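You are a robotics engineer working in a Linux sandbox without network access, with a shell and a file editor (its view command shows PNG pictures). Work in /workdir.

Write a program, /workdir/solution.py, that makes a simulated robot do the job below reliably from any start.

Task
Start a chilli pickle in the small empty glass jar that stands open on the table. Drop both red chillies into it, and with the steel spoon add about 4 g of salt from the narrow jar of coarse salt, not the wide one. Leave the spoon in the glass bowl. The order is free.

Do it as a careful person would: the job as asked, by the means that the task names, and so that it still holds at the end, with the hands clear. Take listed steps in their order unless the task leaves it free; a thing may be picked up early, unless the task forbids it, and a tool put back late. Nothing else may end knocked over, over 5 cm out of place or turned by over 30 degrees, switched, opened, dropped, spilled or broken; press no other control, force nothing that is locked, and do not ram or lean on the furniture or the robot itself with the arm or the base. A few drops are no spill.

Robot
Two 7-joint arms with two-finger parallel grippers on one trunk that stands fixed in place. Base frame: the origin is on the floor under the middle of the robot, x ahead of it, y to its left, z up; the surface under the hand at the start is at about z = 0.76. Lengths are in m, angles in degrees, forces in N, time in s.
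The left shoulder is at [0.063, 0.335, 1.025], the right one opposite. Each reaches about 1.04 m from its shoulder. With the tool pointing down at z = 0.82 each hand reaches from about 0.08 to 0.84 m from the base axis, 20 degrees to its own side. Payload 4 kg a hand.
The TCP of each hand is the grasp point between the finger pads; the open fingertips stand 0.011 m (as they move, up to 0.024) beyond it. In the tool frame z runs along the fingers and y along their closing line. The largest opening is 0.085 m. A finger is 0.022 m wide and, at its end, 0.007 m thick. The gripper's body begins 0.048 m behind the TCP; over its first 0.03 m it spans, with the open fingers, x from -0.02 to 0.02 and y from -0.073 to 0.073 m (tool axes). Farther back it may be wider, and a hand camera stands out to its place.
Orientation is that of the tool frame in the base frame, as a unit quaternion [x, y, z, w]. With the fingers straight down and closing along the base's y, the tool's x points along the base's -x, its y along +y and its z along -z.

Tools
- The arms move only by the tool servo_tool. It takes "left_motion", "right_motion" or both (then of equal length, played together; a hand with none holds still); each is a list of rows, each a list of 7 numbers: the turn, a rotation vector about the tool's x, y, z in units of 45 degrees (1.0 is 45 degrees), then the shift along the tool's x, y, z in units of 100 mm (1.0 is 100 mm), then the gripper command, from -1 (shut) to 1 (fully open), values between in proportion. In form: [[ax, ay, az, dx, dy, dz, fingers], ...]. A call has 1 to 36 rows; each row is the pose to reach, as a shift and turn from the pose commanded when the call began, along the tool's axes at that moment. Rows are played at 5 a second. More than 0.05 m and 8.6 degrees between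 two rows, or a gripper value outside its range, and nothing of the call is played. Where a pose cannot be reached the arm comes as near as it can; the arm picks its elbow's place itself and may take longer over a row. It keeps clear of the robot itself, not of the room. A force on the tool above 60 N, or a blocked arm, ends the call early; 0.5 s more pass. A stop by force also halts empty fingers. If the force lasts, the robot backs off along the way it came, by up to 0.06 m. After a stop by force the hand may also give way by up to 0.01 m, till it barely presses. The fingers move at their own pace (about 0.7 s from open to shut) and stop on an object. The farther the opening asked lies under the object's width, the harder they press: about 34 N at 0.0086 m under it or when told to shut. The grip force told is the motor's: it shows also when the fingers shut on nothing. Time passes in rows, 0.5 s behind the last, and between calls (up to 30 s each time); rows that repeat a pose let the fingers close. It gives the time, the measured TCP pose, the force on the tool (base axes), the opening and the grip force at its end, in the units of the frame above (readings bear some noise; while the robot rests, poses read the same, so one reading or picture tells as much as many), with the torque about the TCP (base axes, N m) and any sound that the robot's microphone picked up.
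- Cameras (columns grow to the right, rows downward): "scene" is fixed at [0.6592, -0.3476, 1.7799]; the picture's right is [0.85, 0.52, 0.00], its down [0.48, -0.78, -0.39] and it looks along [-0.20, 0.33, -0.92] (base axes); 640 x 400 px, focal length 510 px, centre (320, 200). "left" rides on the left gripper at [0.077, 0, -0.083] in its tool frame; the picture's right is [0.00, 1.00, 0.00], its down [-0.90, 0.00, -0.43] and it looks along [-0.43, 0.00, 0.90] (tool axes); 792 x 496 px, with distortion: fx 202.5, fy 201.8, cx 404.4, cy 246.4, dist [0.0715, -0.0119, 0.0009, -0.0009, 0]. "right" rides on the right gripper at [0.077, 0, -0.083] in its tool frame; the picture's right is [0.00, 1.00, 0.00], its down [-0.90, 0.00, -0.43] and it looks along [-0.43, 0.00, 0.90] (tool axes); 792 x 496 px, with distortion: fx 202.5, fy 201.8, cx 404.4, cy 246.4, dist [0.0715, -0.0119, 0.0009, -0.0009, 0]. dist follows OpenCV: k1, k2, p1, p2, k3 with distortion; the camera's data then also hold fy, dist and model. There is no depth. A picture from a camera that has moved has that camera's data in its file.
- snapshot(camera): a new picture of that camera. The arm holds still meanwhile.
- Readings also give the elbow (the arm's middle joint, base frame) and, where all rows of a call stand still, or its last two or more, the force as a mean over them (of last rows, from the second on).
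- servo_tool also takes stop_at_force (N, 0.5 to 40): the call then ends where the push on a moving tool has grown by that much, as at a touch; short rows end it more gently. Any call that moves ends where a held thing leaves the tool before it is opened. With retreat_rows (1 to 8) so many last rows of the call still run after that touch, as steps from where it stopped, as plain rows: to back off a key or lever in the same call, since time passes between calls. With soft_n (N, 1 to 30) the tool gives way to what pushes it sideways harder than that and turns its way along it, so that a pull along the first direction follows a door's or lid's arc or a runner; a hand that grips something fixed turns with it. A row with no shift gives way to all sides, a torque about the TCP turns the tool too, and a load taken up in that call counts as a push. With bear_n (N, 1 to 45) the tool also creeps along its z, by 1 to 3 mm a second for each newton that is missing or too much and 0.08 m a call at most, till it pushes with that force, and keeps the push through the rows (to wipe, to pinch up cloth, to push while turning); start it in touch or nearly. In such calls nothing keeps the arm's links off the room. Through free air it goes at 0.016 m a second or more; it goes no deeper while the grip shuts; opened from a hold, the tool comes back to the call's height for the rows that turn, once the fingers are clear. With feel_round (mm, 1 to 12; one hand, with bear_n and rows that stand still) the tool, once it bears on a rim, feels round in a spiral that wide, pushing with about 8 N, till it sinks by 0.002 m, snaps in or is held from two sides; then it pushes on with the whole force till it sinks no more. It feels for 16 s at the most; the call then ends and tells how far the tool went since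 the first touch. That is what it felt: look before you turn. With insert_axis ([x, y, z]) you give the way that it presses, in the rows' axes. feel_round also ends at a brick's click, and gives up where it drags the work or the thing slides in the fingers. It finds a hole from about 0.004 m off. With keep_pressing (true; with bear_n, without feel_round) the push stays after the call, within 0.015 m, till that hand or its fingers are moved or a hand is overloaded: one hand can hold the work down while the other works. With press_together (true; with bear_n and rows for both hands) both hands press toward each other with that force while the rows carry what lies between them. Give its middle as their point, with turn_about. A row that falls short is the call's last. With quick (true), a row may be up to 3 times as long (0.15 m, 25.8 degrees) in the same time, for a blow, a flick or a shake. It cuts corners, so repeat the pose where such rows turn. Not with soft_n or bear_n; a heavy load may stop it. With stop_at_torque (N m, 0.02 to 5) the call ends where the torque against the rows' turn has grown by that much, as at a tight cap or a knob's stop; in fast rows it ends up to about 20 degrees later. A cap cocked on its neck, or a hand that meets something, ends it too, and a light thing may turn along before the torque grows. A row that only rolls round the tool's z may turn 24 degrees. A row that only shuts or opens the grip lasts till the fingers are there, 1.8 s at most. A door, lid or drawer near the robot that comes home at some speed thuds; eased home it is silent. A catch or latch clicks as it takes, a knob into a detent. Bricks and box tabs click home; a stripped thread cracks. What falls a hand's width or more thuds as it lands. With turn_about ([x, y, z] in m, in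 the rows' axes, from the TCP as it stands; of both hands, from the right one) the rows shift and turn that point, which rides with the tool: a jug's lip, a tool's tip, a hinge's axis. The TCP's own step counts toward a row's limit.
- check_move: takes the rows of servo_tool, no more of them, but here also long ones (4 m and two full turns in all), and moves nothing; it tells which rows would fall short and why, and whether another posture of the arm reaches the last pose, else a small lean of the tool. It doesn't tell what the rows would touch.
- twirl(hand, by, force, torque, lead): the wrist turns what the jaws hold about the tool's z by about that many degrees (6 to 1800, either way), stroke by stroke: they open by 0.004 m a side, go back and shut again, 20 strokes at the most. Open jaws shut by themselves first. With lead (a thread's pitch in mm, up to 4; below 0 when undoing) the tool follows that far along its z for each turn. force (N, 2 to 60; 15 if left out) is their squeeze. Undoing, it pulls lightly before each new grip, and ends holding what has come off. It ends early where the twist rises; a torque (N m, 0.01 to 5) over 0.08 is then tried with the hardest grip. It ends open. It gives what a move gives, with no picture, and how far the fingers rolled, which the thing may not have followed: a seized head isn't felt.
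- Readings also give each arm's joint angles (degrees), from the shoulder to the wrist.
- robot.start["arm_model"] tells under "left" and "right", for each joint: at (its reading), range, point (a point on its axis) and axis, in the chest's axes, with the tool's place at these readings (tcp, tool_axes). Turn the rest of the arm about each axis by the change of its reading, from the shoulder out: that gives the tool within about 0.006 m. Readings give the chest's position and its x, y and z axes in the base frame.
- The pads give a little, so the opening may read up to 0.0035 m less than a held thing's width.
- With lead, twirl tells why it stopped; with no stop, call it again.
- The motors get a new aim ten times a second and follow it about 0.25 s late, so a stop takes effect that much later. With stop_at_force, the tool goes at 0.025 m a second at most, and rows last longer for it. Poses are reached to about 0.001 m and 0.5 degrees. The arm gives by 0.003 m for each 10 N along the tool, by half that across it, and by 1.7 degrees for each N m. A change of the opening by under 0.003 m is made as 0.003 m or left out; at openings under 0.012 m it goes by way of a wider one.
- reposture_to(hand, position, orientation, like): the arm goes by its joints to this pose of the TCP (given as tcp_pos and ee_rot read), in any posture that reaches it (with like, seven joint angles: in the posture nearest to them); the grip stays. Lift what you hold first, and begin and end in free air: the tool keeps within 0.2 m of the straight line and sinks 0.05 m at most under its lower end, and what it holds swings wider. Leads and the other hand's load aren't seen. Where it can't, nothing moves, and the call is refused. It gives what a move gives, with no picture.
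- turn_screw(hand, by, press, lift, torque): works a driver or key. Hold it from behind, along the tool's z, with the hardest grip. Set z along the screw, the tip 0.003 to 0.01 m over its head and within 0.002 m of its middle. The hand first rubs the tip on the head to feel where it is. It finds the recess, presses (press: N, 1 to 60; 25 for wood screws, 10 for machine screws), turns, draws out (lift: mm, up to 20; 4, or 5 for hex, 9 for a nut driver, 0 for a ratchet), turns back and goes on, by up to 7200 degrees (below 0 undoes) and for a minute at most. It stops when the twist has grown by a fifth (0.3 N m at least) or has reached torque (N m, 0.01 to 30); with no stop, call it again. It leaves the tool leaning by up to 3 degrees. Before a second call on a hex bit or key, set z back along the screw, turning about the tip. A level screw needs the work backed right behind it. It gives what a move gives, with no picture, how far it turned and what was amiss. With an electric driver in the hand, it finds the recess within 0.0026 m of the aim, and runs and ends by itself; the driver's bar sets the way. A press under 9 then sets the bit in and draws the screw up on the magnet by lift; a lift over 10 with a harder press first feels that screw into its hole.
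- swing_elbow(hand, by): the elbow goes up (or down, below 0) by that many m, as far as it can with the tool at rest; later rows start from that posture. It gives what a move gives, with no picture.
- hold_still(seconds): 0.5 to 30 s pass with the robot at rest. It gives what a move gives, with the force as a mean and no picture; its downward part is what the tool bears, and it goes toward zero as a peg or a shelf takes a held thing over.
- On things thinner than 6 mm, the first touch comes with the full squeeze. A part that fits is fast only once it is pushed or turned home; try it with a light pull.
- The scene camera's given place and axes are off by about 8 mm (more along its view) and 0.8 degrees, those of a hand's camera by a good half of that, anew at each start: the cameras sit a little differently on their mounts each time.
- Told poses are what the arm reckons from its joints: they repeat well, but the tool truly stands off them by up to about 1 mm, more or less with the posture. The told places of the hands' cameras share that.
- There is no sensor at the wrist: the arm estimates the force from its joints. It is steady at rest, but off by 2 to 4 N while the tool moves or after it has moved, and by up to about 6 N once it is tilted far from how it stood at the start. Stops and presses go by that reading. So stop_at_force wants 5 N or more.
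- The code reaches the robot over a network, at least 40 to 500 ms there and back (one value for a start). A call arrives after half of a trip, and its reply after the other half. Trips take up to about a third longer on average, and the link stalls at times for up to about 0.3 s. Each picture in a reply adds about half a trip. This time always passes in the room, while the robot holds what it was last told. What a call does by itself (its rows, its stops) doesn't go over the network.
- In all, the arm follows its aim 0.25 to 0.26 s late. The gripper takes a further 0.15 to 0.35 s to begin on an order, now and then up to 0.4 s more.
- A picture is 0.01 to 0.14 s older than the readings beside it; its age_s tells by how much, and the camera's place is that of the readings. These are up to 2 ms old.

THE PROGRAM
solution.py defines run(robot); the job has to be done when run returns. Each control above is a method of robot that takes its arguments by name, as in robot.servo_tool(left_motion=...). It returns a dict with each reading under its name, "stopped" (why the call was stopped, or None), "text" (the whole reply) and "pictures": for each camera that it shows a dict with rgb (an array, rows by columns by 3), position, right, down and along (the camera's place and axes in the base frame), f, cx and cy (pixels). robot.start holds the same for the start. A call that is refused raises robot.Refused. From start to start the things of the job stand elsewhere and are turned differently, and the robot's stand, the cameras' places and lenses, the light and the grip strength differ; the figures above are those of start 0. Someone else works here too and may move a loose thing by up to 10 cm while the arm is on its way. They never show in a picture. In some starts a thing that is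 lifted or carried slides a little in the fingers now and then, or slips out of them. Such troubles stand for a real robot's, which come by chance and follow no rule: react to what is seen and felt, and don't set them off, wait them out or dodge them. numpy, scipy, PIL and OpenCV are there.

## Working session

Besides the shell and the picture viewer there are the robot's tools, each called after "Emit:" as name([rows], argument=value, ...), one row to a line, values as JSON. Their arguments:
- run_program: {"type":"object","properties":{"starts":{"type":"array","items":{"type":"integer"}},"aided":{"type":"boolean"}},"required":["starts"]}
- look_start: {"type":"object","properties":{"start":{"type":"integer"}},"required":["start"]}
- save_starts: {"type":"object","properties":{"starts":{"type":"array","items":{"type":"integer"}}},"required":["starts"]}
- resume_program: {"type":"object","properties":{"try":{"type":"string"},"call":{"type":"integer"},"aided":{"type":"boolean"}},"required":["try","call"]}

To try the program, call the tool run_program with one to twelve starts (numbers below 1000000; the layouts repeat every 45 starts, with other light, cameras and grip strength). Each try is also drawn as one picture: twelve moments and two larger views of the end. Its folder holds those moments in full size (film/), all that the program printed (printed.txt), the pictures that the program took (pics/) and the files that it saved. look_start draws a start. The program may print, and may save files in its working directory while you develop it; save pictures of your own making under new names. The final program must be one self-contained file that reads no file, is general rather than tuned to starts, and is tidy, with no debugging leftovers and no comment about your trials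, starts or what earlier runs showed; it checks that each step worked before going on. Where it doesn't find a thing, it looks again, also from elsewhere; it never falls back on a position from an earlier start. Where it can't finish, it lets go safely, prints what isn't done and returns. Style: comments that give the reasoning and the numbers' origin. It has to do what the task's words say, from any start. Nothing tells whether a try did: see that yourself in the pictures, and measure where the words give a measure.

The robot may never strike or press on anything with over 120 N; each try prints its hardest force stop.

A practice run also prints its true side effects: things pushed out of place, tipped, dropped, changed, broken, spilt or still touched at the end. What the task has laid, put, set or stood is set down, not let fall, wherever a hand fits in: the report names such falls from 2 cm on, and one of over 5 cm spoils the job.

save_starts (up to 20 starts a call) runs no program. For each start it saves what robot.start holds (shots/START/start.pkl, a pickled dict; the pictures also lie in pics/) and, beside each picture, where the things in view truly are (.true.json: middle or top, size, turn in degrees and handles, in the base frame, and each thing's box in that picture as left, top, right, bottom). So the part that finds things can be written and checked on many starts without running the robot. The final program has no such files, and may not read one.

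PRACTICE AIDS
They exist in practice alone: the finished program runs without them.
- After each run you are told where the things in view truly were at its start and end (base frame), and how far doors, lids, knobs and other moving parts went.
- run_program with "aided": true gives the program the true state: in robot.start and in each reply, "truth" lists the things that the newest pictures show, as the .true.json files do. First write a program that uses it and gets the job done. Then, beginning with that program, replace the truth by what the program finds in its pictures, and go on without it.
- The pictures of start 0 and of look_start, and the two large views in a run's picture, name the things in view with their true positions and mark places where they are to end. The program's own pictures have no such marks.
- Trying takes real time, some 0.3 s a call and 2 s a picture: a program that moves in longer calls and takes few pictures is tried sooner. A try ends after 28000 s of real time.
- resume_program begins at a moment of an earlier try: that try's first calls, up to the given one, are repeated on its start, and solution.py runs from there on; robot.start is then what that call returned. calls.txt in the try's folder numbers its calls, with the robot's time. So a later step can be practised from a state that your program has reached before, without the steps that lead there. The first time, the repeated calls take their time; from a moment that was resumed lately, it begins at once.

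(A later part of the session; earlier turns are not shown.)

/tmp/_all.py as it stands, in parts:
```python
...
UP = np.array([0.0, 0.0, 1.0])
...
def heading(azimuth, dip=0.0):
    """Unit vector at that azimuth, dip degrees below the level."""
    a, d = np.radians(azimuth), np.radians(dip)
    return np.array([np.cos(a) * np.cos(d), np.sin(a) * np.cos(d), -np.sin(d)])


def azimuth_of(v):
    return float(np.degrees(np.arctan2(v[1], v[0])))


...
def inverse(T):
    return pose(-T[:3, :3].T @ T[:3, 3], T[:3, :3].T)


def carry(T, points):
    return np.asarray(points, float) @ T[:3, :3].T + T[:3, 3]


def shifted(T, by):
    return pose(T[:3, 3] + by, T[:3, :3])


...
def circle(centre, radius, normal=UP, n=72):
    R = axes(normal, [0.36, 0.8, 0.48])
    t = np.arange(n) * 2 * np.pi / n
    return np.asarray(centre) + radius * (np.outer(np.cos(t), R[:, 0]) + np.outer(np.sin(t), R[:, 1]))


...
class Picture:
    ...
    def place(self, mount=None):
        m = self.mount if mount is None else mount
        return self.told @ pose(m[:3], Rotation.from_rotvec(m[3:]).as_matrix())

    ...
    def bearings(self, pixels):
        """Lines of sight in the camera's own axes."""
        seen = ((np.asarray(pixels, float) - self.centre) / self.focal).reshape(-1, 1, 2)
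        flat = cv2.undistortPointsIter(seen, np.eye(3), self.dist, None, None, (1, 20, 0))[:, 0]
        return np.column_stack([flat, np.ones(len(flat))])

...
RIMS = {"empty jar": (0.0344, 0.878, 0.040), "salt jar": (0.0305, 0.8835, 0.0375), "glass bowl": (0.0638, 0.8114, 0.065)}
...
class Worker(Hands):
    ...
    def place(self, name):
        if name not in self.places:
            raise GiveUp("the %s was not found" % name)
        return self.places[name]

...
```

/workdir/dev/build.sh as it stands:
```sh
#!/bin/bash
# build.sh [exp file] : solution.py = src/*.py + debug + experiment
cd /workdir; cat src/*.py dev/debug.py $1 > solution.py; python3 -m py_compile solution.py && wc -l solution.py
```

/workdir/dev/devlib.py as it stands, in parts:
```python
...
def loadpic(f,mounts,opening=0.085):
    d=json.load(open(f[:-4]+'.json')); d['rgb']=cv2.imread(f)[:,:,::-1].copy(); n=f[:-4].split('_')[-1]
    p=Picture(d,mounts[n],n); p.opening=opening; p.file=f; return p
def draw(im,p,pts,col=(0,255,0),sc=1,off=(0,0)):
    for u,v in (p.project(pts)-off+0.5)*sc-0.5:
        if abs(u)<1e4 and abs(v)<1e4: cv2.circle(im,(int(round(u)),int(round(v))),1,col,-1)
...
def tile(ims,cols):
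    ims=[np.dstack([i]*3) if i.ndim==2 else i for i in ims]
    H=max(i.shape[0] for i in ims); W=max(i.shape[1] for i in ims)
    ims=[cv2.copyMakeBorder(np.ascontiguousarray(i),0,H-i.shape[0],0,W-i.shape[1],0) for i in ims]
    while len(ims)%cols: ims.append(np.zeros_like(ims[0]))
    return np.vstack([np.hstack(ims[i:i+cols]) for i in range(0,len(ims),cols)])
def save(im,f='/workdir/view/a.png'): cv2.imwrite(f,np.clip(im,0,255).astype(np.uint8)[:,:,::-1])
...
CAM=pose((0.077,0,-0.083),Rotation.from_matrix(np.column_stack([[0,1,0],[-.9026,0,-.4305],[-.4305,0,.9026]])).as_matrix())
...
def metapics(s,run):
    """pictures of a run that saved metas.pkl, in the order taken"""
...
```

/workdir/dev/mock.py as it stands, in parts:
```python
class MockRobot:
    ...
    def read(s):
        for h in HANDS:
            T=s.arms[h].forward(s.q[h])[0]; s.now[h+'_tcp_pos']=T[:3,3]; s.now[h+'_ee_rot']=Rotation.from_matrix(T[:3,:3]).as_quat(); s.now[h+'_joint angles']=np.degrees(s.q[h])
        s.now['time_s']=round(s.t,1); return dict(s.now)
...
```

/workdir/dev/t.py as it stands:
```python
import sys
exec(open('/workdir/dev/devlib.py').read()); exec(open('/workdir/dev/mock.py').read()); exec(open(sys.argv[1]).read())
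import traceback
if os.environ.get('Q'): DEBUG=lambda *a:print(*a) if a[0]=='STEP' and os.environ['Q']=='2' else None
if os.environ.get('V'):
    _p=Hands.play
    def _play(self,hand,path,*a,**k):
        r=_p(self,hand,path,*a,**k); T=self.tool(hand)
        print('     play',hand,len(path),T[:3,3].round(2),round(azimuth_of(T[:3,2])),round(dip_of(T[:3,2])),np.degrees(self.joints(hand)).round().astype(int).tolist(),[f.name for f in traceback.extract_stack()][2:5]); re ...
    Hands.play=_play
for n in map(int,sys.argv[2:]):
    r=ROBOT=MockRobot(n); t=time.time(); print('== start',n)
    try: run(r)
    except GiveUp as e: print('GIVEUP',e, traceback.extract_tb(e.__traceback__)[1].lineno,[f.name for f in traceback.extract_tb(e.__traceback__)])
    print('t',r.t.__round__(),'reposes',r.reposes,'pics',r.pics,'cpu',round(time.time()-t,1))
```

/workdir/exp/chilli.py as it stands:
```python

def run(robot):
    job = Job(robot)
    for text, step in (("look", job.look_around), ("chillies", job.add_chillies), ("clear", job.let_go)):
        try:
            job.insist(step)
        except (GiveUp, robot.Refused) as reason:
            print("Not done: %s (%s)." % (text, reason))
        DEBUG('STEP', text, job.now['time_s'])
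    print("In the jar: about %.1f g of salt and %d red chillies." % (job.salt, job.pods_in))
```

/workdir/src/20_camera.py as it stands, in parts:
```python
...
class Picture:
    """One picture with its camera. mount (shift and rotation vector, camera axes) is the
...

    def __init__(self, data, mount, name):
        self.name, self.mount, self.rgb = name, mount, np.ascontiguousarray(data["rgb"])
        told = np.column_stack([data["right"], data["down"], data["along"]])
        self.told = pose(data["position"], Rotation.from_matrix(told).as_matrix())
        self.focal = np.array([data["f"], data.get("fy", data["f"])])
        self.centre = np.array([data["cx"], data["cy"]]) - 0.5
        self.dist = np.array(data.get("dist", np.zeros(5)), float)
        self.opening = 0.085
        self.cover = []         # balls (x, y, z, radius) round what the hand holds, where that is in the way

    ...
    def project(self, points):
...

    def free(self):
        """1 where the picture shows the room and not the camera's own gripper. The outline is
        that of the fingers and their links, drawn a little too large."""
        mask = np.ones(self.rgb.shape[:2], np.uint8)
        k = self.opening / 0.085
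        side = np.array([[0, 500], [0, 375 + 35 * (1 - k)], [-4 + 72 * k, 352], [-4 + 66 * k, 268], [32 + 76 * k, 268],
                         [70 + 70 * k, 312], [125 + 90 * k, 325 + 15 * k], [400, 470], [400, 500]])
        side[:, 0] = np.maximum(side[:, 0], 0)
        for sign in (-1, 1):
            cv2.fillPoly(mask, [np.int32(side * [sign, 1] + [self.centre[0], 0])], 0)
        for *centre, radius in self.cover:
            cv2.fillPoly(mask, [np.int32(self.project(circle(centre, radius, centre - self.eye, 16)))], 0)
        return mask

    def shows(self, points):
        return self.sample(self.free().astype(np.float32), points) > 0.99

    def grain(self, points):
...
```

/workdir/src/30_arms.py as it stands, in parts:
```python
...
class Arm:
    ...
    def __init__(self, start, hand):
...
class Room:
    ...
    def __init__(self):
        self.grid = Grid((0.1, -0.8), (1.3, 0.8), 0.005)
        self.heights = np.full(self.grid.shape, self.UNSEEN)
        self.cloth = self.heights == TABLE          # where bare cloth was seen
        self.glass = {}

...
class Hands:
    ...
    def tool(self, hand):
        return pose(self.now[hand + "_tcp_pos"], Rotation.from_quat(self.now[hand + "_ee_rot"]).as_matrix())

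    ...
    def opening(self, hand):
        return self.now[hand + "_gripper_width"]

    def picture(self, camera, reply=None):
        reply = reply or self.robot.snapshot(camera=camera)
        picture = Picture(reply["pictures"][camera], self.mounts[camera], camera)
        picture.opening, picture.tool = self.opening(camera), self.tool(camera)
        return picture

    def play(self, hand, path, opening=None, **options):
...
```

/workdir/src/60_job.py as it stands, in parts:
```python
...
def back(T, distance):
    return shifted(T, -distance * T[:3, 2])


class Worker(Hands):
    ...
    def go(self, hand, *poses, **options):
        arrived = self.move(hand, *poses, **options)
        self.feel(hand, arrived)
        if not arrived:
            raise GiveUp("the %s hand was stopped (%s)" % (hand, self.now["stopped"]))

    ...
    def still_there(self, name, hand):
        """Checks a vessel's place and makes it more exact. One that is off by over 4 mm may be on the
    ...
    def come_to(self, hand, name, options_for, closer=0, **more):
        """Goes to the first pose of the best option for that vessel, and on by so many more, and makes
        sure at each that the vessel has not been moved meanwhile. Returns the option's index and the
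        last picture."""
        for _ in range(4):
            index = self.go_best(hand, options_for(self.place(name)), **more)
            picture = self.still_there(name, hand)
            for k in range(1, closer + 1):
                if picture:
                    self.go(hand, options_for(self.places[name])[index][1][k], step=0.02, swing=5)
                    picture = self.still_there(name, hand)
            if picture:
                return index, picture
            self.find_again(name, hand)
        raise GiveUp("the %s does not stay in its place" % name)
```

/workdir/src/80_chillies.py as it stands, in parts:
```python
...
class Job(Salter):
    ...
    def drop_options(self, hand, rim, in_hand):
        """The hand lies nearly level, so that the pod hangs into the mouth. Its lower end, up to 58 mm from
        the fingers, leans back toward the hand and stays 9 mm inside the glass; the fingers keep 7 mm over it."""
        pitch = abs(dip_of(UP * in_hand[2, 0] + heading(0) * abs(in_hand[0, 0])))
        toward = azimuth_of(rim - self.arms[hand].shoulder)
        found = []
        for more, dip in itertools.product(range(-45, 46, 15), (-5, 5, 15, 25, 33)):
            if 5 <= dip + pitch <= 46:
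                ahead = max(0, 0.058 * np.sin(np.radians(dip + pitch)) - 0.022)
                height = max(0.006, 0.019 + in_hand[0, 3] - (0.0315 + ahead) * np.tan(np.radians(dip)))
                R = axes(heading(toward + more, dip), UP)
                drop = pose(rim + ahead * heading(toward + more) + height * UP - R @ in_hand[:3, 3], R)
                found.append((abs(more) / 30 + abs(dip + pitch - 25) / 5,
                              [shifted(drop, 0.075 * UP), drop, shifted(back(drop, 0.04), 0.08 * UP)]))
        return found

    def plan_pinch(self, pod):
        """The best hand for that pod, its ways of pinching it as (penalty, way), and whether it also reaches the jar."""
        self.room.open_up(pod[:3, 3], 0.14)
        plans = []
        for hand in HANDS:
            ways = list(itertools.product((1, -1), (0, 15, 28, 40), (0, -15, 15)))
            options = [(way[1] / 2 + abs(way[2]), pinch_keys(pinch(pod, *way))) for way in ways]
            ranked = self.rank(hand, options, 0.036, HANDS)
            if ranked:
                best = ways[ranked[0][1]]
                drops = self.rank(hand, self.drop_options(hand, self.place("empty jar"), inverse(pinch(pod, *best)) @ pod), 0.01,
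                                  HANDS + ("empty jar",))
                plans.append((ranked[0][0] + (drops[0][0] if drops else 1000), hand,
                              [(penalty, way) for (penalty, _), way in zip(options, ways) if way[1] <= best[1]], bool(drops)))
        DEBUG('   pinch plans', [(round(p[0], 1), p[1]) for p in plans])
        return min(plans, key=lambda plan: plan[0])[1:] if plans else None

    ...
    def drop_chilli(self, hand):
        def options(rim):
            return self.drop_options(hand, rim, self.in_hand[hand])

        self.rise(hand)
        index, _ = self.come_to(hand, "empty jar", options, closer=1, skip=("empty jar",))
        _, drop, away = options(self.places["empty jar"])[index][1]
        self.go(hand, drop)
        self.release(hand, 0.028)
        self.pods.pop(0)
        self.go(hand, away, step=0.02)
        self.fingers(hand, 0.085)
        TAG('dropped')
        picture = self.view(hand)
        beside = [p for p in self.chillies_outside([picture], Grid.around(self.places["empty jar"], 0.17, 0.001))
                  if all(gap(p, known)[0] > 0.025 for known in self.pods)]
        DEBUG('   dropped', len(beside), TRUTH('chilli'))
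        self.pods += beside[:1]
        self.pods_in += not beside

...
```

View /workdir/view/a.png

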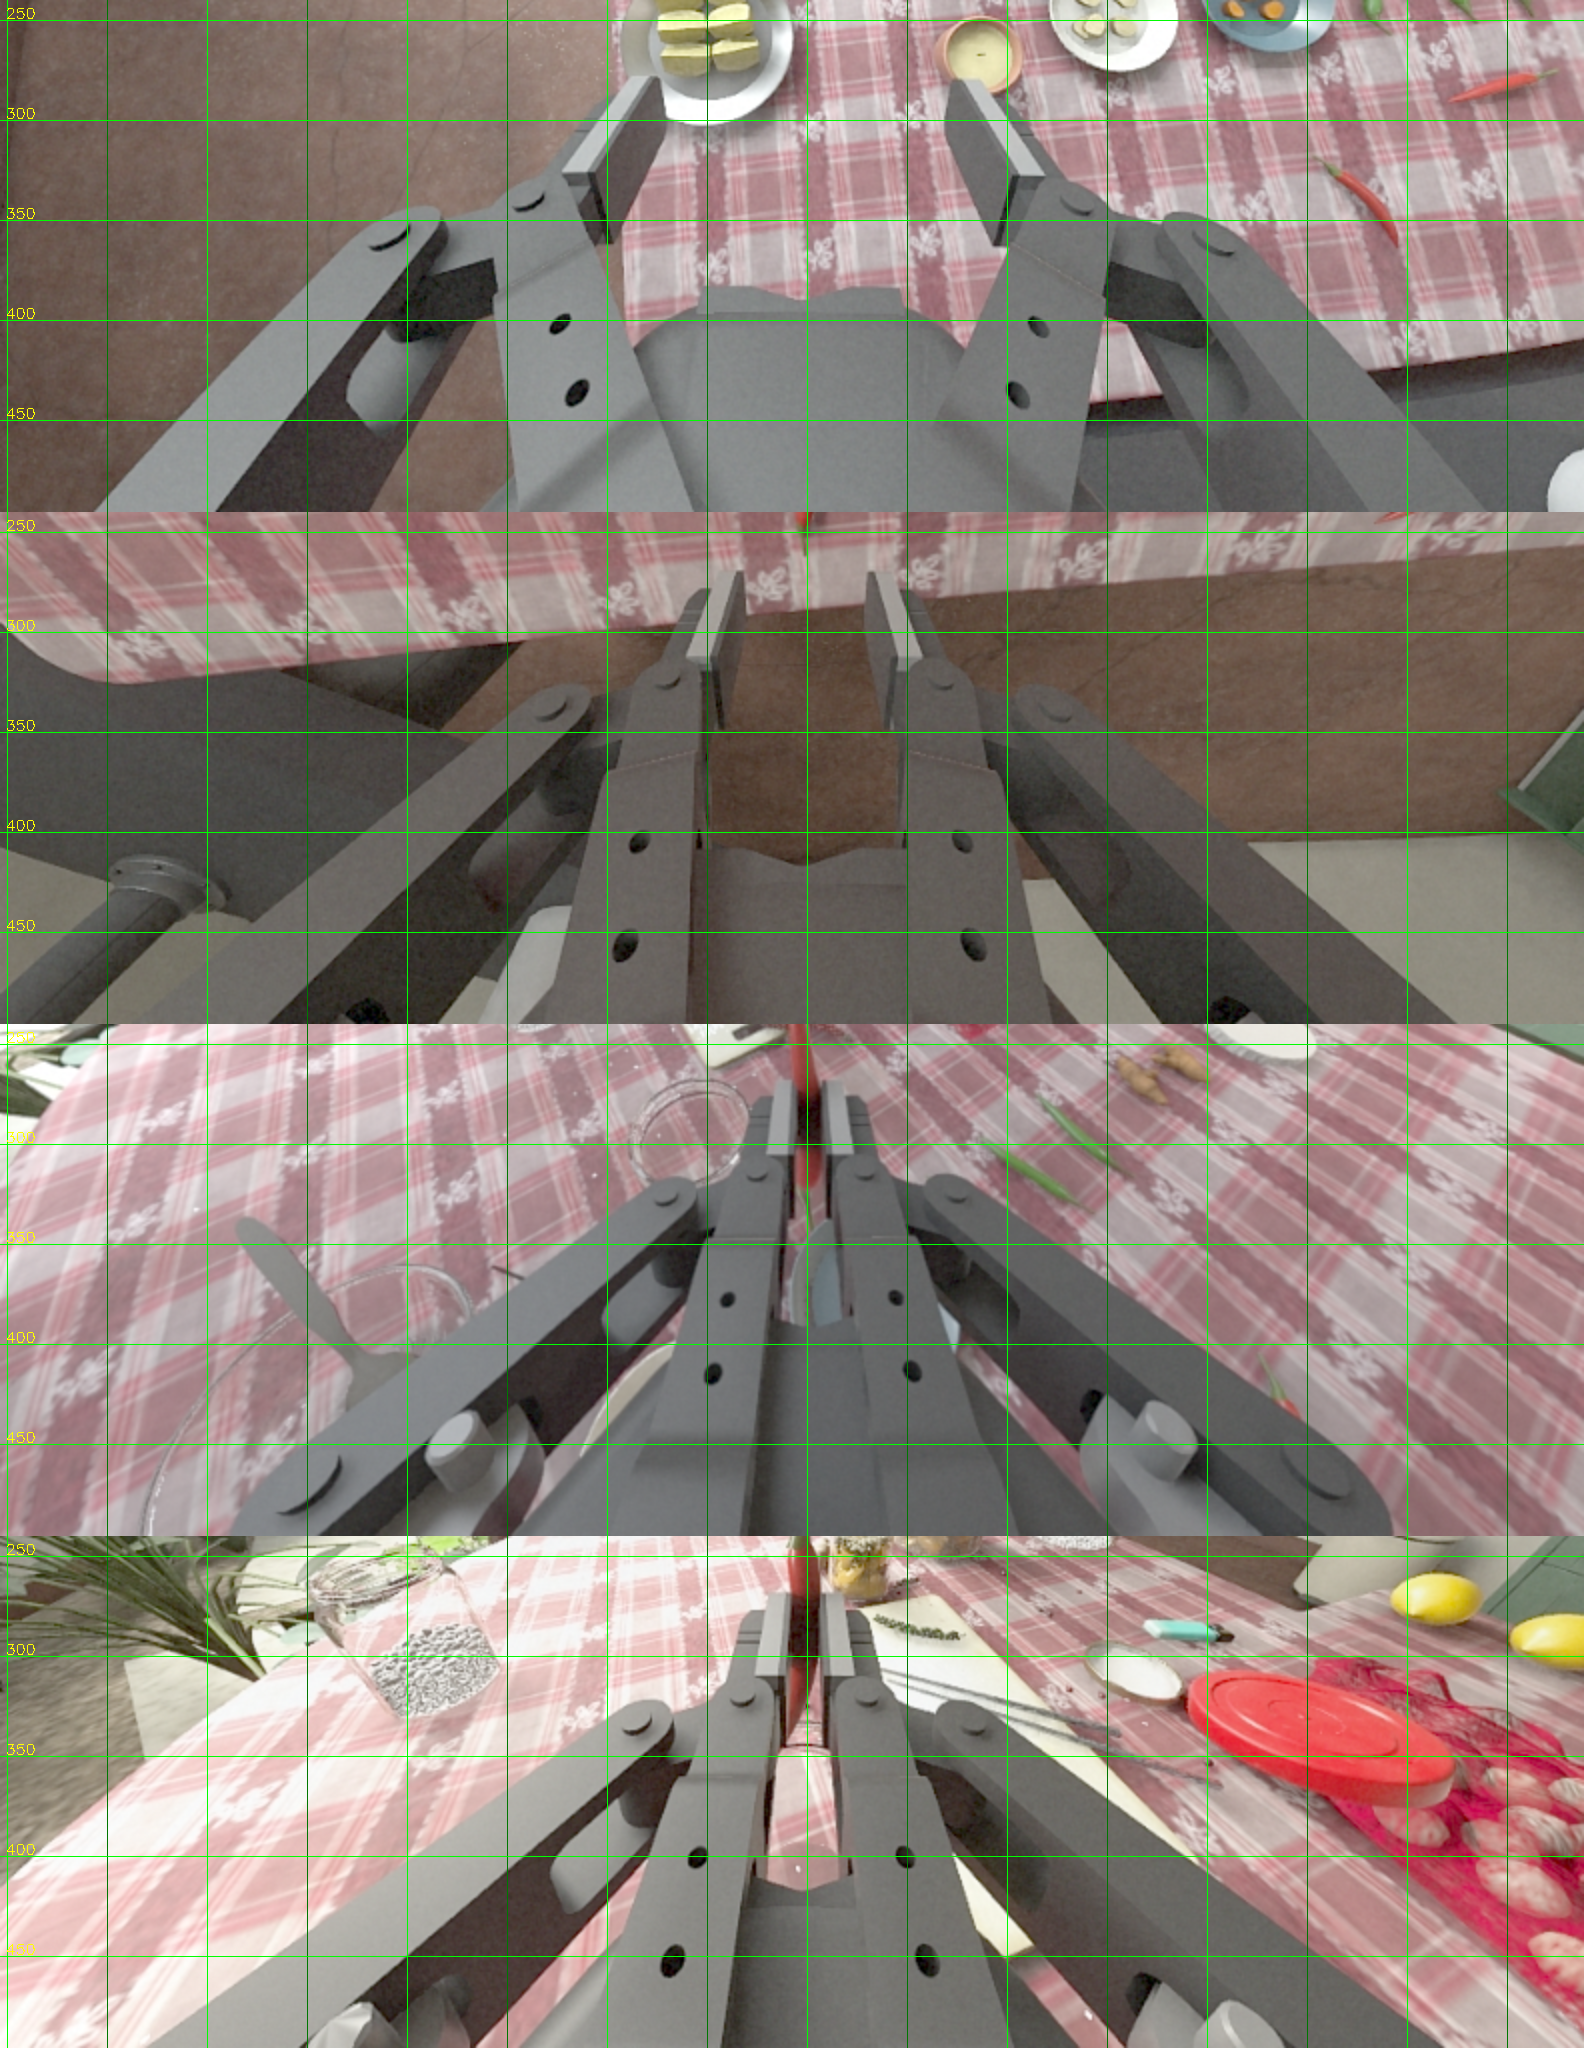

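```bash
cd /workdir && cat > /tmp/a.py <<'E'
exec(open('/workdir/dev/devlib.py').read())
def bp(p,pts,x=0.011):
    T=inverse(p.tool)@p.place(); r=p.bearings(np.array(pts,float)+[p.centre[0],0])@T[:3,:3].T
    return (T[:3,3]+r*((x-T[0,3])/r[:,0])[:,None])[:,1:]*1000
for s,k,pts in ((0,2,[(-55,383),(-92,410),(-97,360),(-70,300),(-75,278),(-88,278),(-125,325),(-150,335),(-200,343),(-225,353),(-355,496),(78,279),(355,496)]),
              (18,6,[(-48,408),(-42,348),(-31,290),(-32,269),(-38,269),(-58,282),(-72,315),(-122,326),(-140,333),(-330,496),(325,496)]),
              (10,8,[(-5,267),(-16,267),(-28,277),(-38,312),(-72,316),(-85,322),(-265,458),(-290,496),(292,496)]),
              (18,8,[(-10,267),(-20,267),(-33,277),(-45,314),(-82,321),(-97,329),(-315,496),(310,496)])):
    p=metapics(s,'013')[k]; print(s,p.focal,p.centre,p.mount.round(4)); print(bp(p,pts).round().astype(int).tolist())
E
python3 /tmp/a.py; grep -n "\.free()\|\.cover\|\.tool = \|picture.tool" src/*.py | cut -c1-150
```

```text
0 [202.5 201.8] [403.9 245.9] [ 0.0007  0.0014 -0.0038  0.0023 -0.0013 -0.0046]
[[-16, -47], [-24, -54], [-32, -40], [-33, -9], [-42, 9], [-49, 9], [-50, -24], [-57, -29], [-72, -32], [-77, -35], [-71, -68], [45, 9], [74, -68]]
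18 [202.5 201.8] [403.9 245.9] [ 0.0009  0.0006  0.0023 -0.001   0.0026 -0.0035]
[[-11, -48], [-13, -31], [-14, 2], [-17, 21], [-21, 21], [-29, 8], [-29, -15], [-46, -20], [-51, -23], [-64, -62], [67, -62]]
10 [202.5 201.8] [403.9 245.9] [-0.0003  0.0005 -0.0073 -0.0039  0.0028  0.0113]
[[-3, 21], [-10, 21], [-16, 10], [-17, -18], [-32, -20], [-37, -23], [-63, -63], [-62, -69], [61, -70]]
18 [202.5 201.8] [403.9 245.9] [ 0.0009  0.0006  0.0023 -0.001   0.0026 -0.0035]
[[-4, 22], [-10, 22], [-16, 11], [-17, -16], [-31, -20], [-35, -23], [-59, -63], [63, -63]]
src/20_camera.py:16:        self.cover = []         # balls (x, y, z, radius) round what the hand holds, where that is in the way
src/20_camera.py:63:        for *centre, radius in self.cover:
src/20_camera.py:68:        return self.sample(self.free().astype(np.float32), points) > 0.99
src/30_arms.py:13:        self.tool = pose(np.array(model["tcp"]) + chest,
src/30_arms.py:205:        picture.opening, picture.tool = self.opening(camera), self.tool(camera)
src/45_spoon.py:27:                      picture.free().astype(np.float32)])
src/47_jar.py:27:        poses = (picture.tool @ held_jar_poses(x))[:, None]
src/60_job.py:137:        picture.cover = [(*carry(picture.tool, ball[:3]), ball[3]) for ball in self.load[hand]]
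src/80_chillies.py:40:            picture.cover = picture.cover + [(x, y, z, 0.046) for z in (0.78, 0.81, 0.84)]
```

```bash
cd /workdir && python3 - <<'E'
import re
s=open('src/20_camera.py').read()
a=s.index("    def free(self):"); b=s.index("    def shows(self")
s=s[:a]+'''    def free(self):
        """1 where the picture shows the room and not the camera's own gripper. The outline is that
        of a finger and its link (y and z in mm, on the tool's upper face), drawn 3 mm too large."""
        mask = np.ones(self.rgb.shape[:2], np.uint8)
        half = 500 * self.opening
        tip = 25 - 13 * (half / 42.5) ** 3          # the fingers draw back as they open
        side = np.array([[0, -44], [0.75 * half - 3, -42], [0.75 * half - 3, tip - 19], [half - 4, tip], [half + 9, tip],
                         [half + 15, tip - 13], [half + 16, tip - 39], [half + 31, tip - 42], [half + 37, tip - 47],
                         [64 + half / 3, -62], [64 + half / 3, -75], [0, -75]])
        shapes = [carry(self.tool, np.column_stack([np.full(len(side), 11), side * [sign, 1]]) / 1000) for sign in (-1, 1)]
        shapes += [circle(centre, radius, centre - self.eye, 16) for *centre, radius in self.cover
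                   if (centre - self.eye) @ self.told[:3, 2] > radius]
        for shape in shapes:
            cv2.fillPoly(mask, [np.int32(self.project(shape))], 0)
        return mask

'''+s[b:]
s=s.replace('''    def __init__(self, data, mount, name):
        self.name, self.mount, self.rgb = name, mount, np.ascontiguousarray(data["rgb"])''','''    def __init__(self, data, mount, name, tool, opening):
        self.name, self.mount, self.tool, self.opening = name, mount, tool, opening
        self.rgb = np.ascontiguousarray(data["rgb"])''')
s=s.replace("        self.opening = 0.085\n","")
open('src/20_camera.py','w').write(s)
s=open('src/30_arms.py').read()
s=s.replace('''        picture = Picture(reply["pictures"][camera], self.mounts[camera], camera)
        picture.opening, picture.tool = self.opening(camera), self.tool(camera)
        return picture
''','''        return Picture(reply["pictures"][camera], self.mounts[camera], camera, self.tool(camera), self.opening(camera))
''')
open('src/30_arms.py','w').write(s)
s=open('dev/devlib.py').read()
s=s.replace("p=Picture(d,mounts[n],n); p.opening=opening; p.file=f; return p","p=Picture(d,mounts[n],n,None,opening); p.tool=p.told@inverse(CAM); p.file=f; return p")
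open('dev/devlib.py','w').write(s)

s=open('src/80_chillies.py').read()
s=s.replace('''                found.append((abs(more) / 30 + abs(dip + pitch - 25) / 5,
                              [shifted(drop, 0.075 * UP), drop, shifted(back(drop, 0.04), 0.08 * UP)]))''',
'''                over = shifted(drop, 0.062 * UP)
                beside = shifted(over, 0.012 * UP - 0.05 * heading(toward + more) + side * 0.065 * heading(toward + more + 90))
                found.append((abs(more) / 30 + abs(dip + pitch - 25) / 5, [beside, over, drop, shifted(back(drop, 0.04), 0.08 * UP)]))''')
s=s.replace('''        toward = azimuth_of(rim - self.arms[hand].shoulder)
        found = []
        for more, dip in itertools.product(range(-45''','''        toward, side = azimuth_of(rim - self.arms[hand].shoulder), 1 if hand == "left" else -1
        found = []
        for more, dip in itertools.product(range(-45''')
s=s.replace('''the fingers keep 7 mm over it."""''','''the fingers keep 7 mm over it.
        Right over the jar the hand hides it, so it comes by a place beside it."""''')
s=s.replace('''        index, _ = self.come_to(hand, "empty jar", options, closer=1, skip=("empty jar",))
        _, drop, away = options(self.places["empty jar"])[index][1]''','''        index, _ = self.come_to(hand, "empty jar", options, closer=2, skip=("empty jar",))
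        *_, drop, away = options(self.places["empty jar"])[index][1]''')
s=s.replace('''                plans.append((ranked[0][0] + (drops[0][0] if drops else 1000), hand,''','''                far = np.linalg.norm(pod[:3, 3] - self.arms[hand].shoulder)
                plans.append((ranked[0][0] + 20 * far + (drops[0][0] if drops else 1000), hand,''')
open('src/80_chillies.py','w').write(s)

s=open('src/60_job.py').read()
s=s.replace('''            for k in range(1, closer + 1):
                if picture:
                    self.go(hand, options_for(self.places[name])[index][1][k], step=0.02, swing=5)
                    picture = self.still_there(name, hand)
''','''            if picture and closer:
                self.go(hand, *options_for(self.places[name])[index][1][1:closer + 1], step=0.02, swing=5)
                picture = self.still_there(name, hand)
''')
s=s.replace('''sure at each that the vessel''','''sure at both that the vessel''')
open('src/60_job.py','w').write(s)
E
cat > /tmp/a.py <<'E'
exec(open('/workdir/dev/devlib.py').read())
ims=[]
for s,k in ((0,2),(0,6),(18,6),(10,8),(18,8),(2,5)):
    p=metapics(s,'013')[k]; im=(255*(p.rgb/255.)**0.5).astype(np.uint8)
    p.cover=[(*carry(p.tool,b[:3]),b[3]) for b in p.m['load'][p.name]]
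    cv2.drawContours(im,cv2.findContours(p.free(),cv2.RETR_LIST,cv2.CHAIN_APPROX_NONE)[0],-1,(0,255,0),1)
    ims.append(im[200:])
save(tile(ims,2))
E
python3 /tmp/a.py;  Q=2 python3 dev/t.py exp/chilli.py 0 2 10 18
```

```text
== start 0
STEP look 16.8
STEP chillies 72.2
STEP clear 75.4
In the jar: about 0.0 g of salt and 2 red chillies.
t 75 reposes 0 pics 12 cpu 1.6
== start 2
STEP look 17.2
STEP chillies 72.4
STEP clear 77.0
In the jar: about 0.0 g of salt and 2 red chillies.
t 77 reposes 0 pics 12 cpu 1.8
== start 10
STEP look 16.2
STEP chillies 70.4
STEP clear 74.4
In the jar: about 0.0 g of salt and 2 red chillies.
t 74 reposes 0 pics 12 cpu 1.8
== start 18
STEP look 16.6
STEP chillies 71.8
STEP clear 77.0
In the jar: about 0.0 g of salt and 2 red chillies.
t 77 reposes 0 pics 12 cpu 1.8
```

View /workdir/view/a.png

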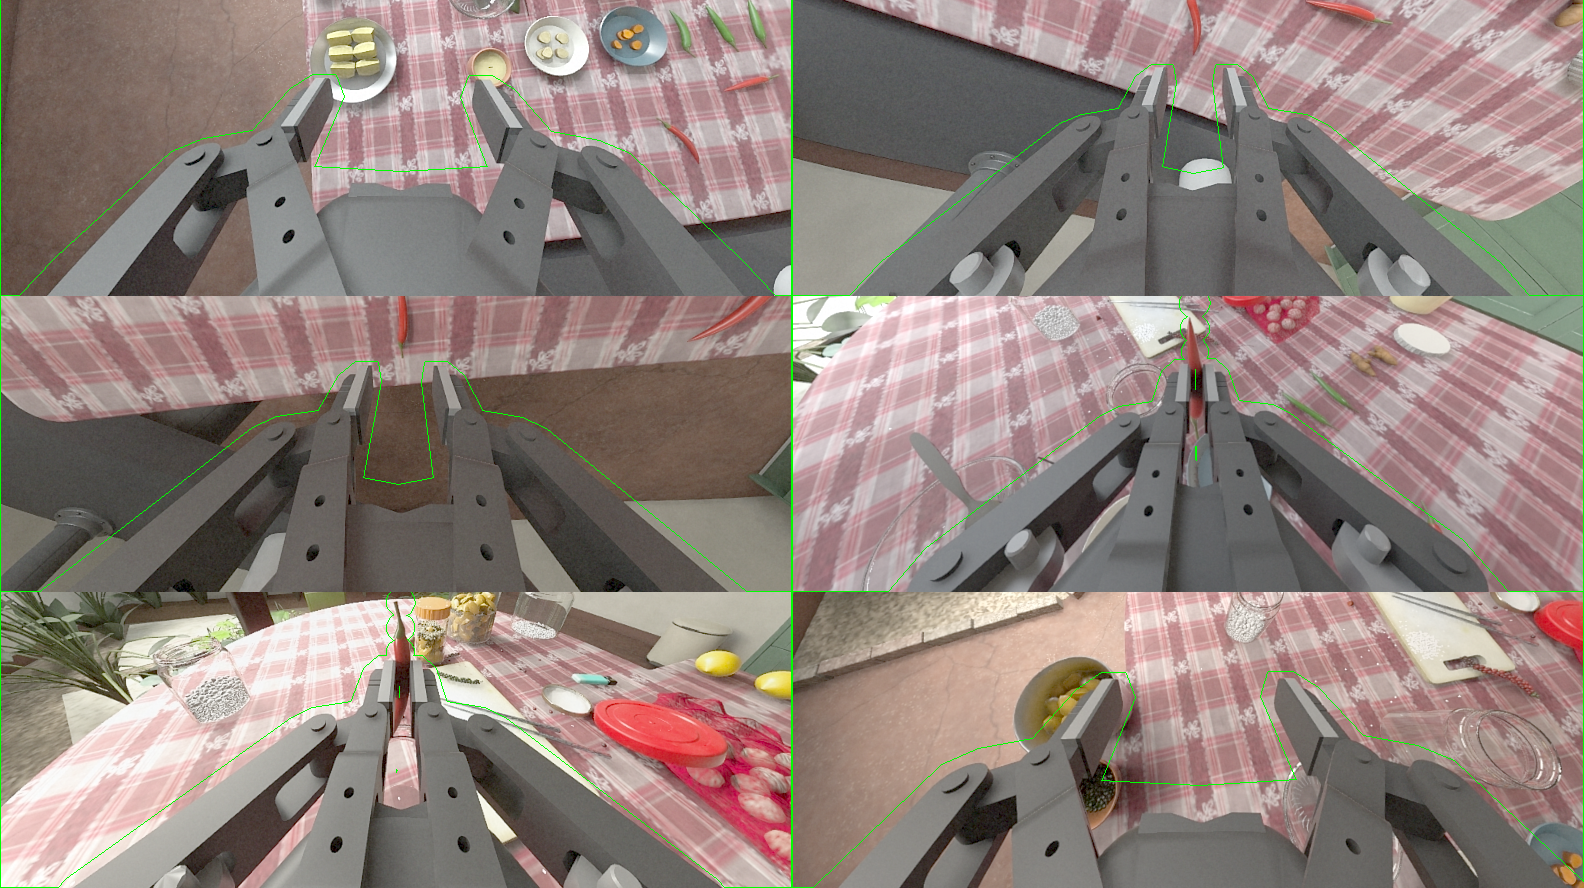

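```bash
cd /workdir && dev/build.sh exp/chilli.py
```

```text
1818 solution.py
```

Emit:
run_program(starts=[0,2,10,18], aided=true)

```text
start 0: the program ran to its end; ended at 82 s after 45 calls; force stops 0; side effects: none; picture: runs/014_start0/film.png
truly, at the start (base frame, m): chilli middle [0.407, -0.336, 0.763], turned -3.0 degrees; empty jar middle [0.629, -0.146, 0.819], turned -7.0 degrees; chilli middle [0.33, -0.187, 0.764], turned 115.0 degrees; spoon middle [0.683, 0.11, 0.8], turned 13.0 degrees; salt jar middle [0.82, 0.041, 0.821], turned 2.0 degrees; glass bowl middle [0.638, 0.108, 0.787], turned -90.0 degrees; candle middle [0.49, 0.115, 0.782], turned -90.0 degrees; ginger slice middle [0.504, -0.003, 0.773], turned -170.0 degrees; ginger slice middle [0.502, -0.002, 0.768], turned -90.0 degrees; chilli middle [0.509, -0.253, 0.764], turned -90.0 degrees; ginger slice middle [0.499, -0.031, 0.768], turned -20.0 degrees; chilli middle [0.509, -0.323, 0.763], turned -95.0 degrees; white saucer middle [0.515, -0.02, 0.769], turned -90.0 degrees; ginger slice middle [0.533, -0.01, 0.768], turned 120.0 degrees; turmeric slice middle [0.497, -0.164, 0.767], turned 50.0 degrees; turmeric slice middle [0.519, -0.147, 0.773], turned -170.0 degrees
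truly, at the end (base frame, m): chilli middle [0.625, -0.143, 0.796], turned 94.0 degrees; empty jar middle [0.629, -0.146, 0.819], turned -7.0 degrees; chilli middle [0.631, -0.143, 0.791], turned 168.0 degrees; spoon middle [0.683, 0.11, 0.8], turned 13.0 degrees; salt jar middle [0.82, 0.041, 0.821], turned 2.0 degrees; glass bowl middle [0.638, 0.108, 0.787], turned -90.0 degrees; lemon wedge middle [0.521, 0.331, 0.77], turned -85.0 degrees; lemon wedge middle [0.552, 0.331, 0.771], turned -88.0 degrees; lemon wedge middle [0.522, 0.377, 0.77], turned -98.0 degrees; lemon wedge middle [0.553, 0.38, 0.771], turned -91.0 degrees; lemon wedge middle [0.582, 0.331, 0.77], turned -100.0 degrees; steel plate middle [0.54, 0.355, 0.77], turned -90.0 degrees; lemon wedge middle [0.581, 0.38, 0.77], turned -83.0 degrees; chilli middle [0.509, -0.253, 0.764], turned -90.0 degrees; chilli middle [0.509, -0.323, 0.763], turned -95.0 degrees; turmeric slice middle [0.526, -0.172, 0.769], turned -20.0 degrees
In the jar: about 0.0 g of salt and 2 red chillies.

start 2: the program ran to its end; ended at 99 s after 44 calls; force stops 0; side effects: none; picture: runs/014_start2/film.png
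truly, at the start (base frame, m): chilli middle [0.373, -0.046, 0.763], turned -18.0 degrees; empty jar middle [0.686, -0.063, 0.819], turned 106.0 degrees; chilli middle [0.266, -0.33, 0.764], turned -121.0 degrees; spoon middle [0.683, 0.11, 0.8], turned 13.0 degrees; salt jar middle [0.926, 0.122, 0.821], turned 40.0 degrees; glass bowl middle [0.638, 0.108, 0.787], turned -90.0 degrees; candle middle [0.49, 0.115, 0.782], turned -90.0 degrees; turmeric slice middle [0.519, -0.147, 0.773], turned -170.0 degrees; turmeric slice middle [0.497, -0.164, 0.767], turned 50.0 degrees; turmeric slice middle [0.502, -0.13, 0.768], turned 120.0 degrees; turmeric slice middle [0.517, -0.15, 0.768], turned -90.0 degrees; ginger slice middle [0.504, -0.002, 0.773], turned -170.0 degrees; blue saucer middle [0.515, -0.155, 0.769], turned -90.0 degrees; turmeric slice middle [0.526, -0.172, 0.769], turned -20.0 degrees; ginger slice middle [0.502, -0.002, 0.768], turned -90.0 degrees; chilli middle [0.509, -0.253, 0.764], turned -90.0 degrees
truly, at the end (base frame, m): chilli middle [0.692, -0.088, 0.806], turned -114.0 degrees; empty jar middle [0.681, -0.094, 0.819], turned 103.0 degrees; chilli middle [0.684, -0.107, 0.795], turned 179.0 degrees; spoon middle [0.683, 0.11, 0.8], turned 13.0 degrees; salt jar middle [0.926, 0.122, 0.821], turned 40.0 degrees; glass bowl middle [0.638, 0.108, 0.787], turned -90.0 degrees; lemon wedge middle [0.521, 0.332, 0.77], turned -85.0 degrees; lemon wedge middle [0.552, 0.331, 0.771], turned -88.0 degrees; lemon wedge middle [0.522, 0.377, 0.77], turned -98.0 degrees; lemon wedge middle [0.553, 0.38, 0.771], turned -91.0 degrees; lemon wedge middle [0.582, 0.332, 0.77], turned -100.0 degrees; steel plate middle [0.54, 0.355, 0.77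], turned -90.0 degrees; lemon wedge middle [0.581, 0.38, 0.77], turned -83.0 degrees; chilli middle [0.509, -0.253, 0.764], turned -90.0 degrees; chilli middle [0.509, -0.323, 0.763], turned -95.0 degrees; turmeric slice middle [0.526, -0.172, 0.769], turned -20.0 degrees
In the jar: about 0.0 g of salt and 2 red chillies.

start 10: the program ran to its end; ended at 93 s after 48 calls; force stops 0; side effects: none; picture: runs/014_start10/film.png
truly, at the start (base frame, m): chilli middle [0.347, -0.091, 0.763], turned -120.0 degrees; empty jar middle [0.638, -0.052, 0.819], turned 21.0 degrees; chilli middle [0.331, -0.254, 0.764], turned 32.0 degrees; spoon middle [0.683, 0.16, 0.8], turned 13.0 degrees; salt jar middle [0.939, 0.022, 0.821], turned 110.0 degrees; glass bowl middle [0.638, 0.158, 0.787], turned -90.0 degrees; candle middle [0.49, 0.165, 0.782], turned -90.0 degrees; ginger slice middle [0.504, 0.047, 0.773], turned -170.0 degrees; ginger slice middle [0.502, 0.048, 0.768], turned -90.0 degrees; ginger slice middle [0.499, 0.019, 0.768], turned -20.0 degrees; white saucer middle [0.515, 0.03, 0.769], turned -90.0 degrees; ginger slice middle [0.533, 0.04, 0.768], turned 120.0 degrees; ginger slice middle [0.527, 0.009, 0.767], turned 50.0 degrees
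truly, at the end (base frame, m): chilli middle [0.646, -0.042, 0.806], turned -54.0 degrees; empty jar middle [0.638, -0.052, 0.819], turned 21.0 degrees; chilli middle [0.641, -0.058, 0.792], turned 145.0 degrees; spoon middle [0.683, 0.16, 0.8], turned 13.0 degrees; salt jar middle [0.939, 0.022, 0.821], turned 110.0 degrees; glass bowl middle [0.638, 0.158, 0.787], turned -90.0 degrees; lemon wedge middle [0.521, 0.381, 0.77], turned -85.0 degrees; lemon wedge middle [0.552, 0.381, 0.771], turned -88.0 degrees; lemon wedge middle [0.582, 0.381, 0.77], turned -100.0 degrees; lemon wedge middle [0.522, 0.427, 0.77], turned -98.0 degrees; chilli middle [0.509, -0.273, 0.763], turned -95.0 degrees; lemon wedge middle [0.553, 0.43, 0.771], turned -91.0 degrees; steel plate middle [0.54, 0.405, 0.77], turned -90.0 degrees; chilli middle [0.508, -0.335, 0.763], turned -89.0 degrees; lemon wedge middle [0.581, 0.43, 0.77], turned -83.0 degrees; chilli middle [0.509, -0.203, 0.764], turned -90.0 degrees
In the jar: about 0.0 g of salt and 2 red chillies.

start 18: the program ran to its end; ended at 112 s after 53 calls; force stops 0; side effects: none; picture: runs/014_start18/film.png
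truly, at the start (base frame, m): chilli middle [0.618, -0.205, 0.763], turned -62.0 degrees; empty jar middle [0.996, 0.13, 0.819], turned -10.0 degrees; chilli middle [0.835, -0.459, 0.764], turned 97.0 degrees; spoon middle [0.794, 0.172, 0.8], turned 58.0 degrees; salt jar middle [1.008, 0.481, 0.821], turned 98.0 degrees; glass bowl middle [0.764, 0.139, 0.787], turned -45.0 degrees; lemon wedge middle [0.491, 0.247, 0.77], turned -53.0 degrees; lemon wedge middle [0.523, 0.214, 0.77], turned -40.0 degrees; lemon wedge middle [0.511, 0.271, 0.771], turned -46.0 degrees; lemon wedge middle [0.545, 0.236, 0.771], turned -43.0 degrees; steel plate middle [0.52, 0.244, 0.77], turned -45.0 degrees; lemon wedge middle [0.531, 0.291, 0.77], turned -38.0 degrees; lemon wedge middle [0.566, 0.257, 0.77], turned -55.0 degrees
truly, at the end (base frame, m): chilli middle [1.007, 0.131, 0.805], turned -75.0 degrees; empty jar middle [0.996, 0.13, 0.819], turned -10.0 degrees; spoon middle [0.794, 0.172, 0.8], turned 58.0 degrees; salt jar middle [1.008, 0.481, 0.821], turned 98.0 degrees; glass bowl middle [0.764, 0.139, 0.787], turned -45.0 degrees; lemon wedge middle [0.531, 0.291, 0.77], turned -38.0 degrees; lemon wedge middle [0.511, 0.271, 0.771], turned -46.0 degrees; lemon wedge middle [0.566, 0.257, 0.77], turned -55.0 degrees; lemon wedge middle [0.491, 0.247, 0.77], turned -53.0 degrees; lemon wedge middle [0.545, 0.236, 0.771], turned -43.0 degrees; steel plate middle [0.52, 0.244, 0.77], turned -45.0 degrees; lemon wedge middle [0.523, 0.214, 0.77], turned -40.0 degrees; clay cup middle [0.615, 0.41, 0.78], turned -45.0 degrees; steel bowl middle [0.696, 0.478, 0.815], turned -45.0 degrees; ginger slice middle [0.764, -0.058, 0.768], turned 25.0 degrees; ginger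 slice middle [0.747, -0.034, 0.773], turned -125.0 degrees
In the jar: about 0.0 g of salt and 2 red chillies.
```

```bash
cd /workdir; grep -v "cand\|pic " runs/014_start2/log.txt | cut -c1-180; grep -v "cand\|pic " runs/014_start18/log.txt | cut -c1-180; grep -h "check\|dropped" runs/014_start{0,10}/log.txt | cut -c1-140
cat > /tmp/a.py <<'E'
exec(open('/workdir/dev/devlib.py').read())
ims=[]
for s in (0,2,10,18):
    P=metapics(s,'014')
    for k,p in enumerate(P):
        if p.tag=='dropped':
            for q in (P[k-1],p):
                im=q.rgb.copy(); draw(im,q,circle(q.m['places']['empty jar'],RIMS['empty jar'][0],n=12))
                ims.append(im[150:420,210:600])
save(tile(ims,4))
E
python3 /tmp/a.py
```

```text
salt jar [0.9243 0.1221 0.8835] 0.5
glass bowl [0.6377 0.1078 0.8114] 0.53
empty jar [ 0.6856 -0.0634  0.878 ] 0.62
   spoon [ 6.3803  7.0801  0.0585 23.3041  0.0004] 0.5
STEP look 17.7
   pinch plans [(np.float64(11.1), 'left'), (np.float64(10.2), 'right')]
   pod [ 0.3754 -0.0394  0.7645] [array([ 0.3759, -0.0379,  0.7645])] (0.0, (-1, 0, 0)) [[0.373, -0.046, 0.763], [0.266, -0.33, 0.764]]
   grasp right chilli 0.0092 28.5 [-0.6, 0.4, 1.8] 40.4
   check empty jar [ 0.6854 -0.0634  0.878 ] [-0.0003  0.      0.    ] 0.74 [[0.686, -0.063, 0.819]]
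   check empty jar [ 0.6855 -0.0634  0.878 ] [ 0.0001 -0.      0.    ] 0.62 [[0.686, -0.063, 0.819]]
   dropped 0 [[0.694, -0.053, 0.807], [0.266, -0.33, 0.764]]
   pinch plans [(np.float64(38.5), 'left'), (np.float64(38.6), 'right')]
   pod [ 0.2721 -0.329   0.7645] [array([ 0.2728, -0.3287,  0.7645])] (0.0, (1, 0, 0)) [[0.694, -0.053, 0.807], [0.266, -0.33, 0.764], [0.509, -0.323, 0.763], [0.508, -0.385, 0.763
   grasp left chilli 0.0106 28.3 [-0.1, 0.3, 1.9] 74.8
   check empty jar [ 0.6847 -0.0623  0.878 ] [-0.0008  0.0011  0.    ] 0.65 [[0.686, -0.063, 0.819]]
   check empty jar [ 0.6847 -0.0618  0.878 ] [-0.      0.0006  0.    ] 0.59 [[0.686, -0.063, 0.819]]
   dropped 0 [[0.693, -0.069, 0.806], [0.686, -0.088, 0.795], [0.509, -0.253, 0.764]]
STEP chillies 93.5
STEP clear 98.6
salt jar [1.0098 0.4838 0.8835] 0.25
glass bowl [0.7638 0.1383 0.8114] 0.59
empty jar [0.9978 0.1292 0.878 ] 0.54
salt jar [1.0059 0.4794 0.8835] 0.3
glass bowl [0.7619 0.137  0.8114] 0.58
empty jar [0.9946 0.1279 0.878 ] 0.49
   spoon [51.1975  6.6753  0.0579 24.7439  0.0005] 0.5
STEP look 36.8
   pinch plans [(np.float64(31.4), 'left'), (np.float64(14.8), 'right')]
   pod [ 0.6169 -0.207   0.7645] [array([ 0.6197, -0.2061,  0.7645])] (0.0, (1, 0, 0)) [[0.618, -0.205, 0.763], [0.835, -0.459, 0.764]]
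   grasp right chilli 0.0093 24.2 [-3.3, 0.9, 0.3] 60.4
   check empty jar [0.9927 0.126  0.878 ] [-0.0019 -0.0019  0.    ] 0.48 [[0.996, 0.13, 0.819]]
   check empty jar [0.9904 0.1257 0.878 ] [-0.0023 -0.0003  0.    ] 0.53 [[0.996, 0.13, 0.819]]
   dropped 0 [[1.007, 0.131, 0.805], [0.835, -0.459, 0.764]]
   pinch plans [(np.float64(25.3), 'right')]
   pod [ 0.8325 -0.4641  0.7645] [array([ 0.8321, -0.4648,  0.7645])] (7.5, (1, 15, 0)) [[1.007, 0.131, 0.805], [0.835, -0.459, 0.764], [1.021, -0.301, 0.763], [0.977, -0.257, 0.76
   grasp right chilli 0.0096 23.6 [-2.7, -0.8, 1.7] 87.8
   elbow right [-0.028  0.079  0.035] [ 15.  71. -13.  52.  12. -27.   2.] (np.float64(0.0013029444295474379), np.float64(0.2119172618274049)) 98.4
   check empty jar [0.9931 0.1261 0.878 ] [0.0027 0.0004 0.    ] 0.46 [[0.996, 0.13, 0.819]]
   check empty jar [0.993  0.1265 0.878 ] [-0.0001  0.0003  0.    ] 0.38 [[0.996, 0.13, 0.819]]
   dropped 0 [[1.007, 0.131, 0.805], [0.996, 0.116, 0.794]]
STEP chillies 107.5
STEP clear 112.4
   check empty jar [ 0.63   -0.1471  0.878 ] [ 0.0007 -0.0002  0.    ] 0.7 [[0.629, -0.146, 0.819]]
   check empty jar [ 0.629  -0.1474  0.878 ] [-0.0009 -0.0004  0.    ] 0.65 [[0.629, -0.146, 0.819]]
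      pic 9 right 53.5 dropped ['view', 'drop_chilli', 'add_chillies']
   dropped 0 [[0.407, -0.336, 0.763], [0.631, -0.143, 0.791], [0.509, -0.253, 0.764]]
   check empty jar [ 0.6298 -0.1467  0.878 ] [0.0008 0.0007 0.    ] 0.71 [[0.629, -0.146, 0.819]]
   check empty jar [ 0.6291 -0.1474  0.878 ] [-0.0007 -0.0007  0.    ] 0.62 [[0.629, -0.146, 0.819]]
      pic 13 right 79.5 dropped ['view', 'drop_chilli', 'add_chillies']
   dropped 0 [[0.625, -0.143, 0.796], [0.631, -0.143, 0.791], [0.509, -0.253, 0.764]]
   check empty jar [ 0.6365 -0.0531  0.878 ] [-0.0005 -0.0004  0.    ] 0.74 [[0.638, -0.052, 0.819]]
   check empty jar [ 0.6366 -0.0534  0.878 ] [ 0.0001 -0.0003  0.    ] 0.68 [[0.638, -0.052, 0.819]]
      pic 9 right 53.4 dropped ['view', 'drop_chilli', 'add_chillies']
   dropped 0 [[0.646, -0.043, 0.806], [0.331, -0.254, 0.764]]
   check empty jar [ 0.6369 -0.053   0.878 ] [0.0003 0.0004 0.    ] 0.72 [[0.638, -0.052, 0.819]]
   check empty jar [ 0.6364 -0.053   0.878 ] [-0.0004 -0.0001  0.    ] 0.67 [[0.638, -0.052, 0.819]]
      pic 15 right 87.4 dropped ['view', 'drop_chilli', 'add_chillies']
   dropped 0 [[0.646, -0.042, 0.806], [0.641, -0.058, 0.792]]
```

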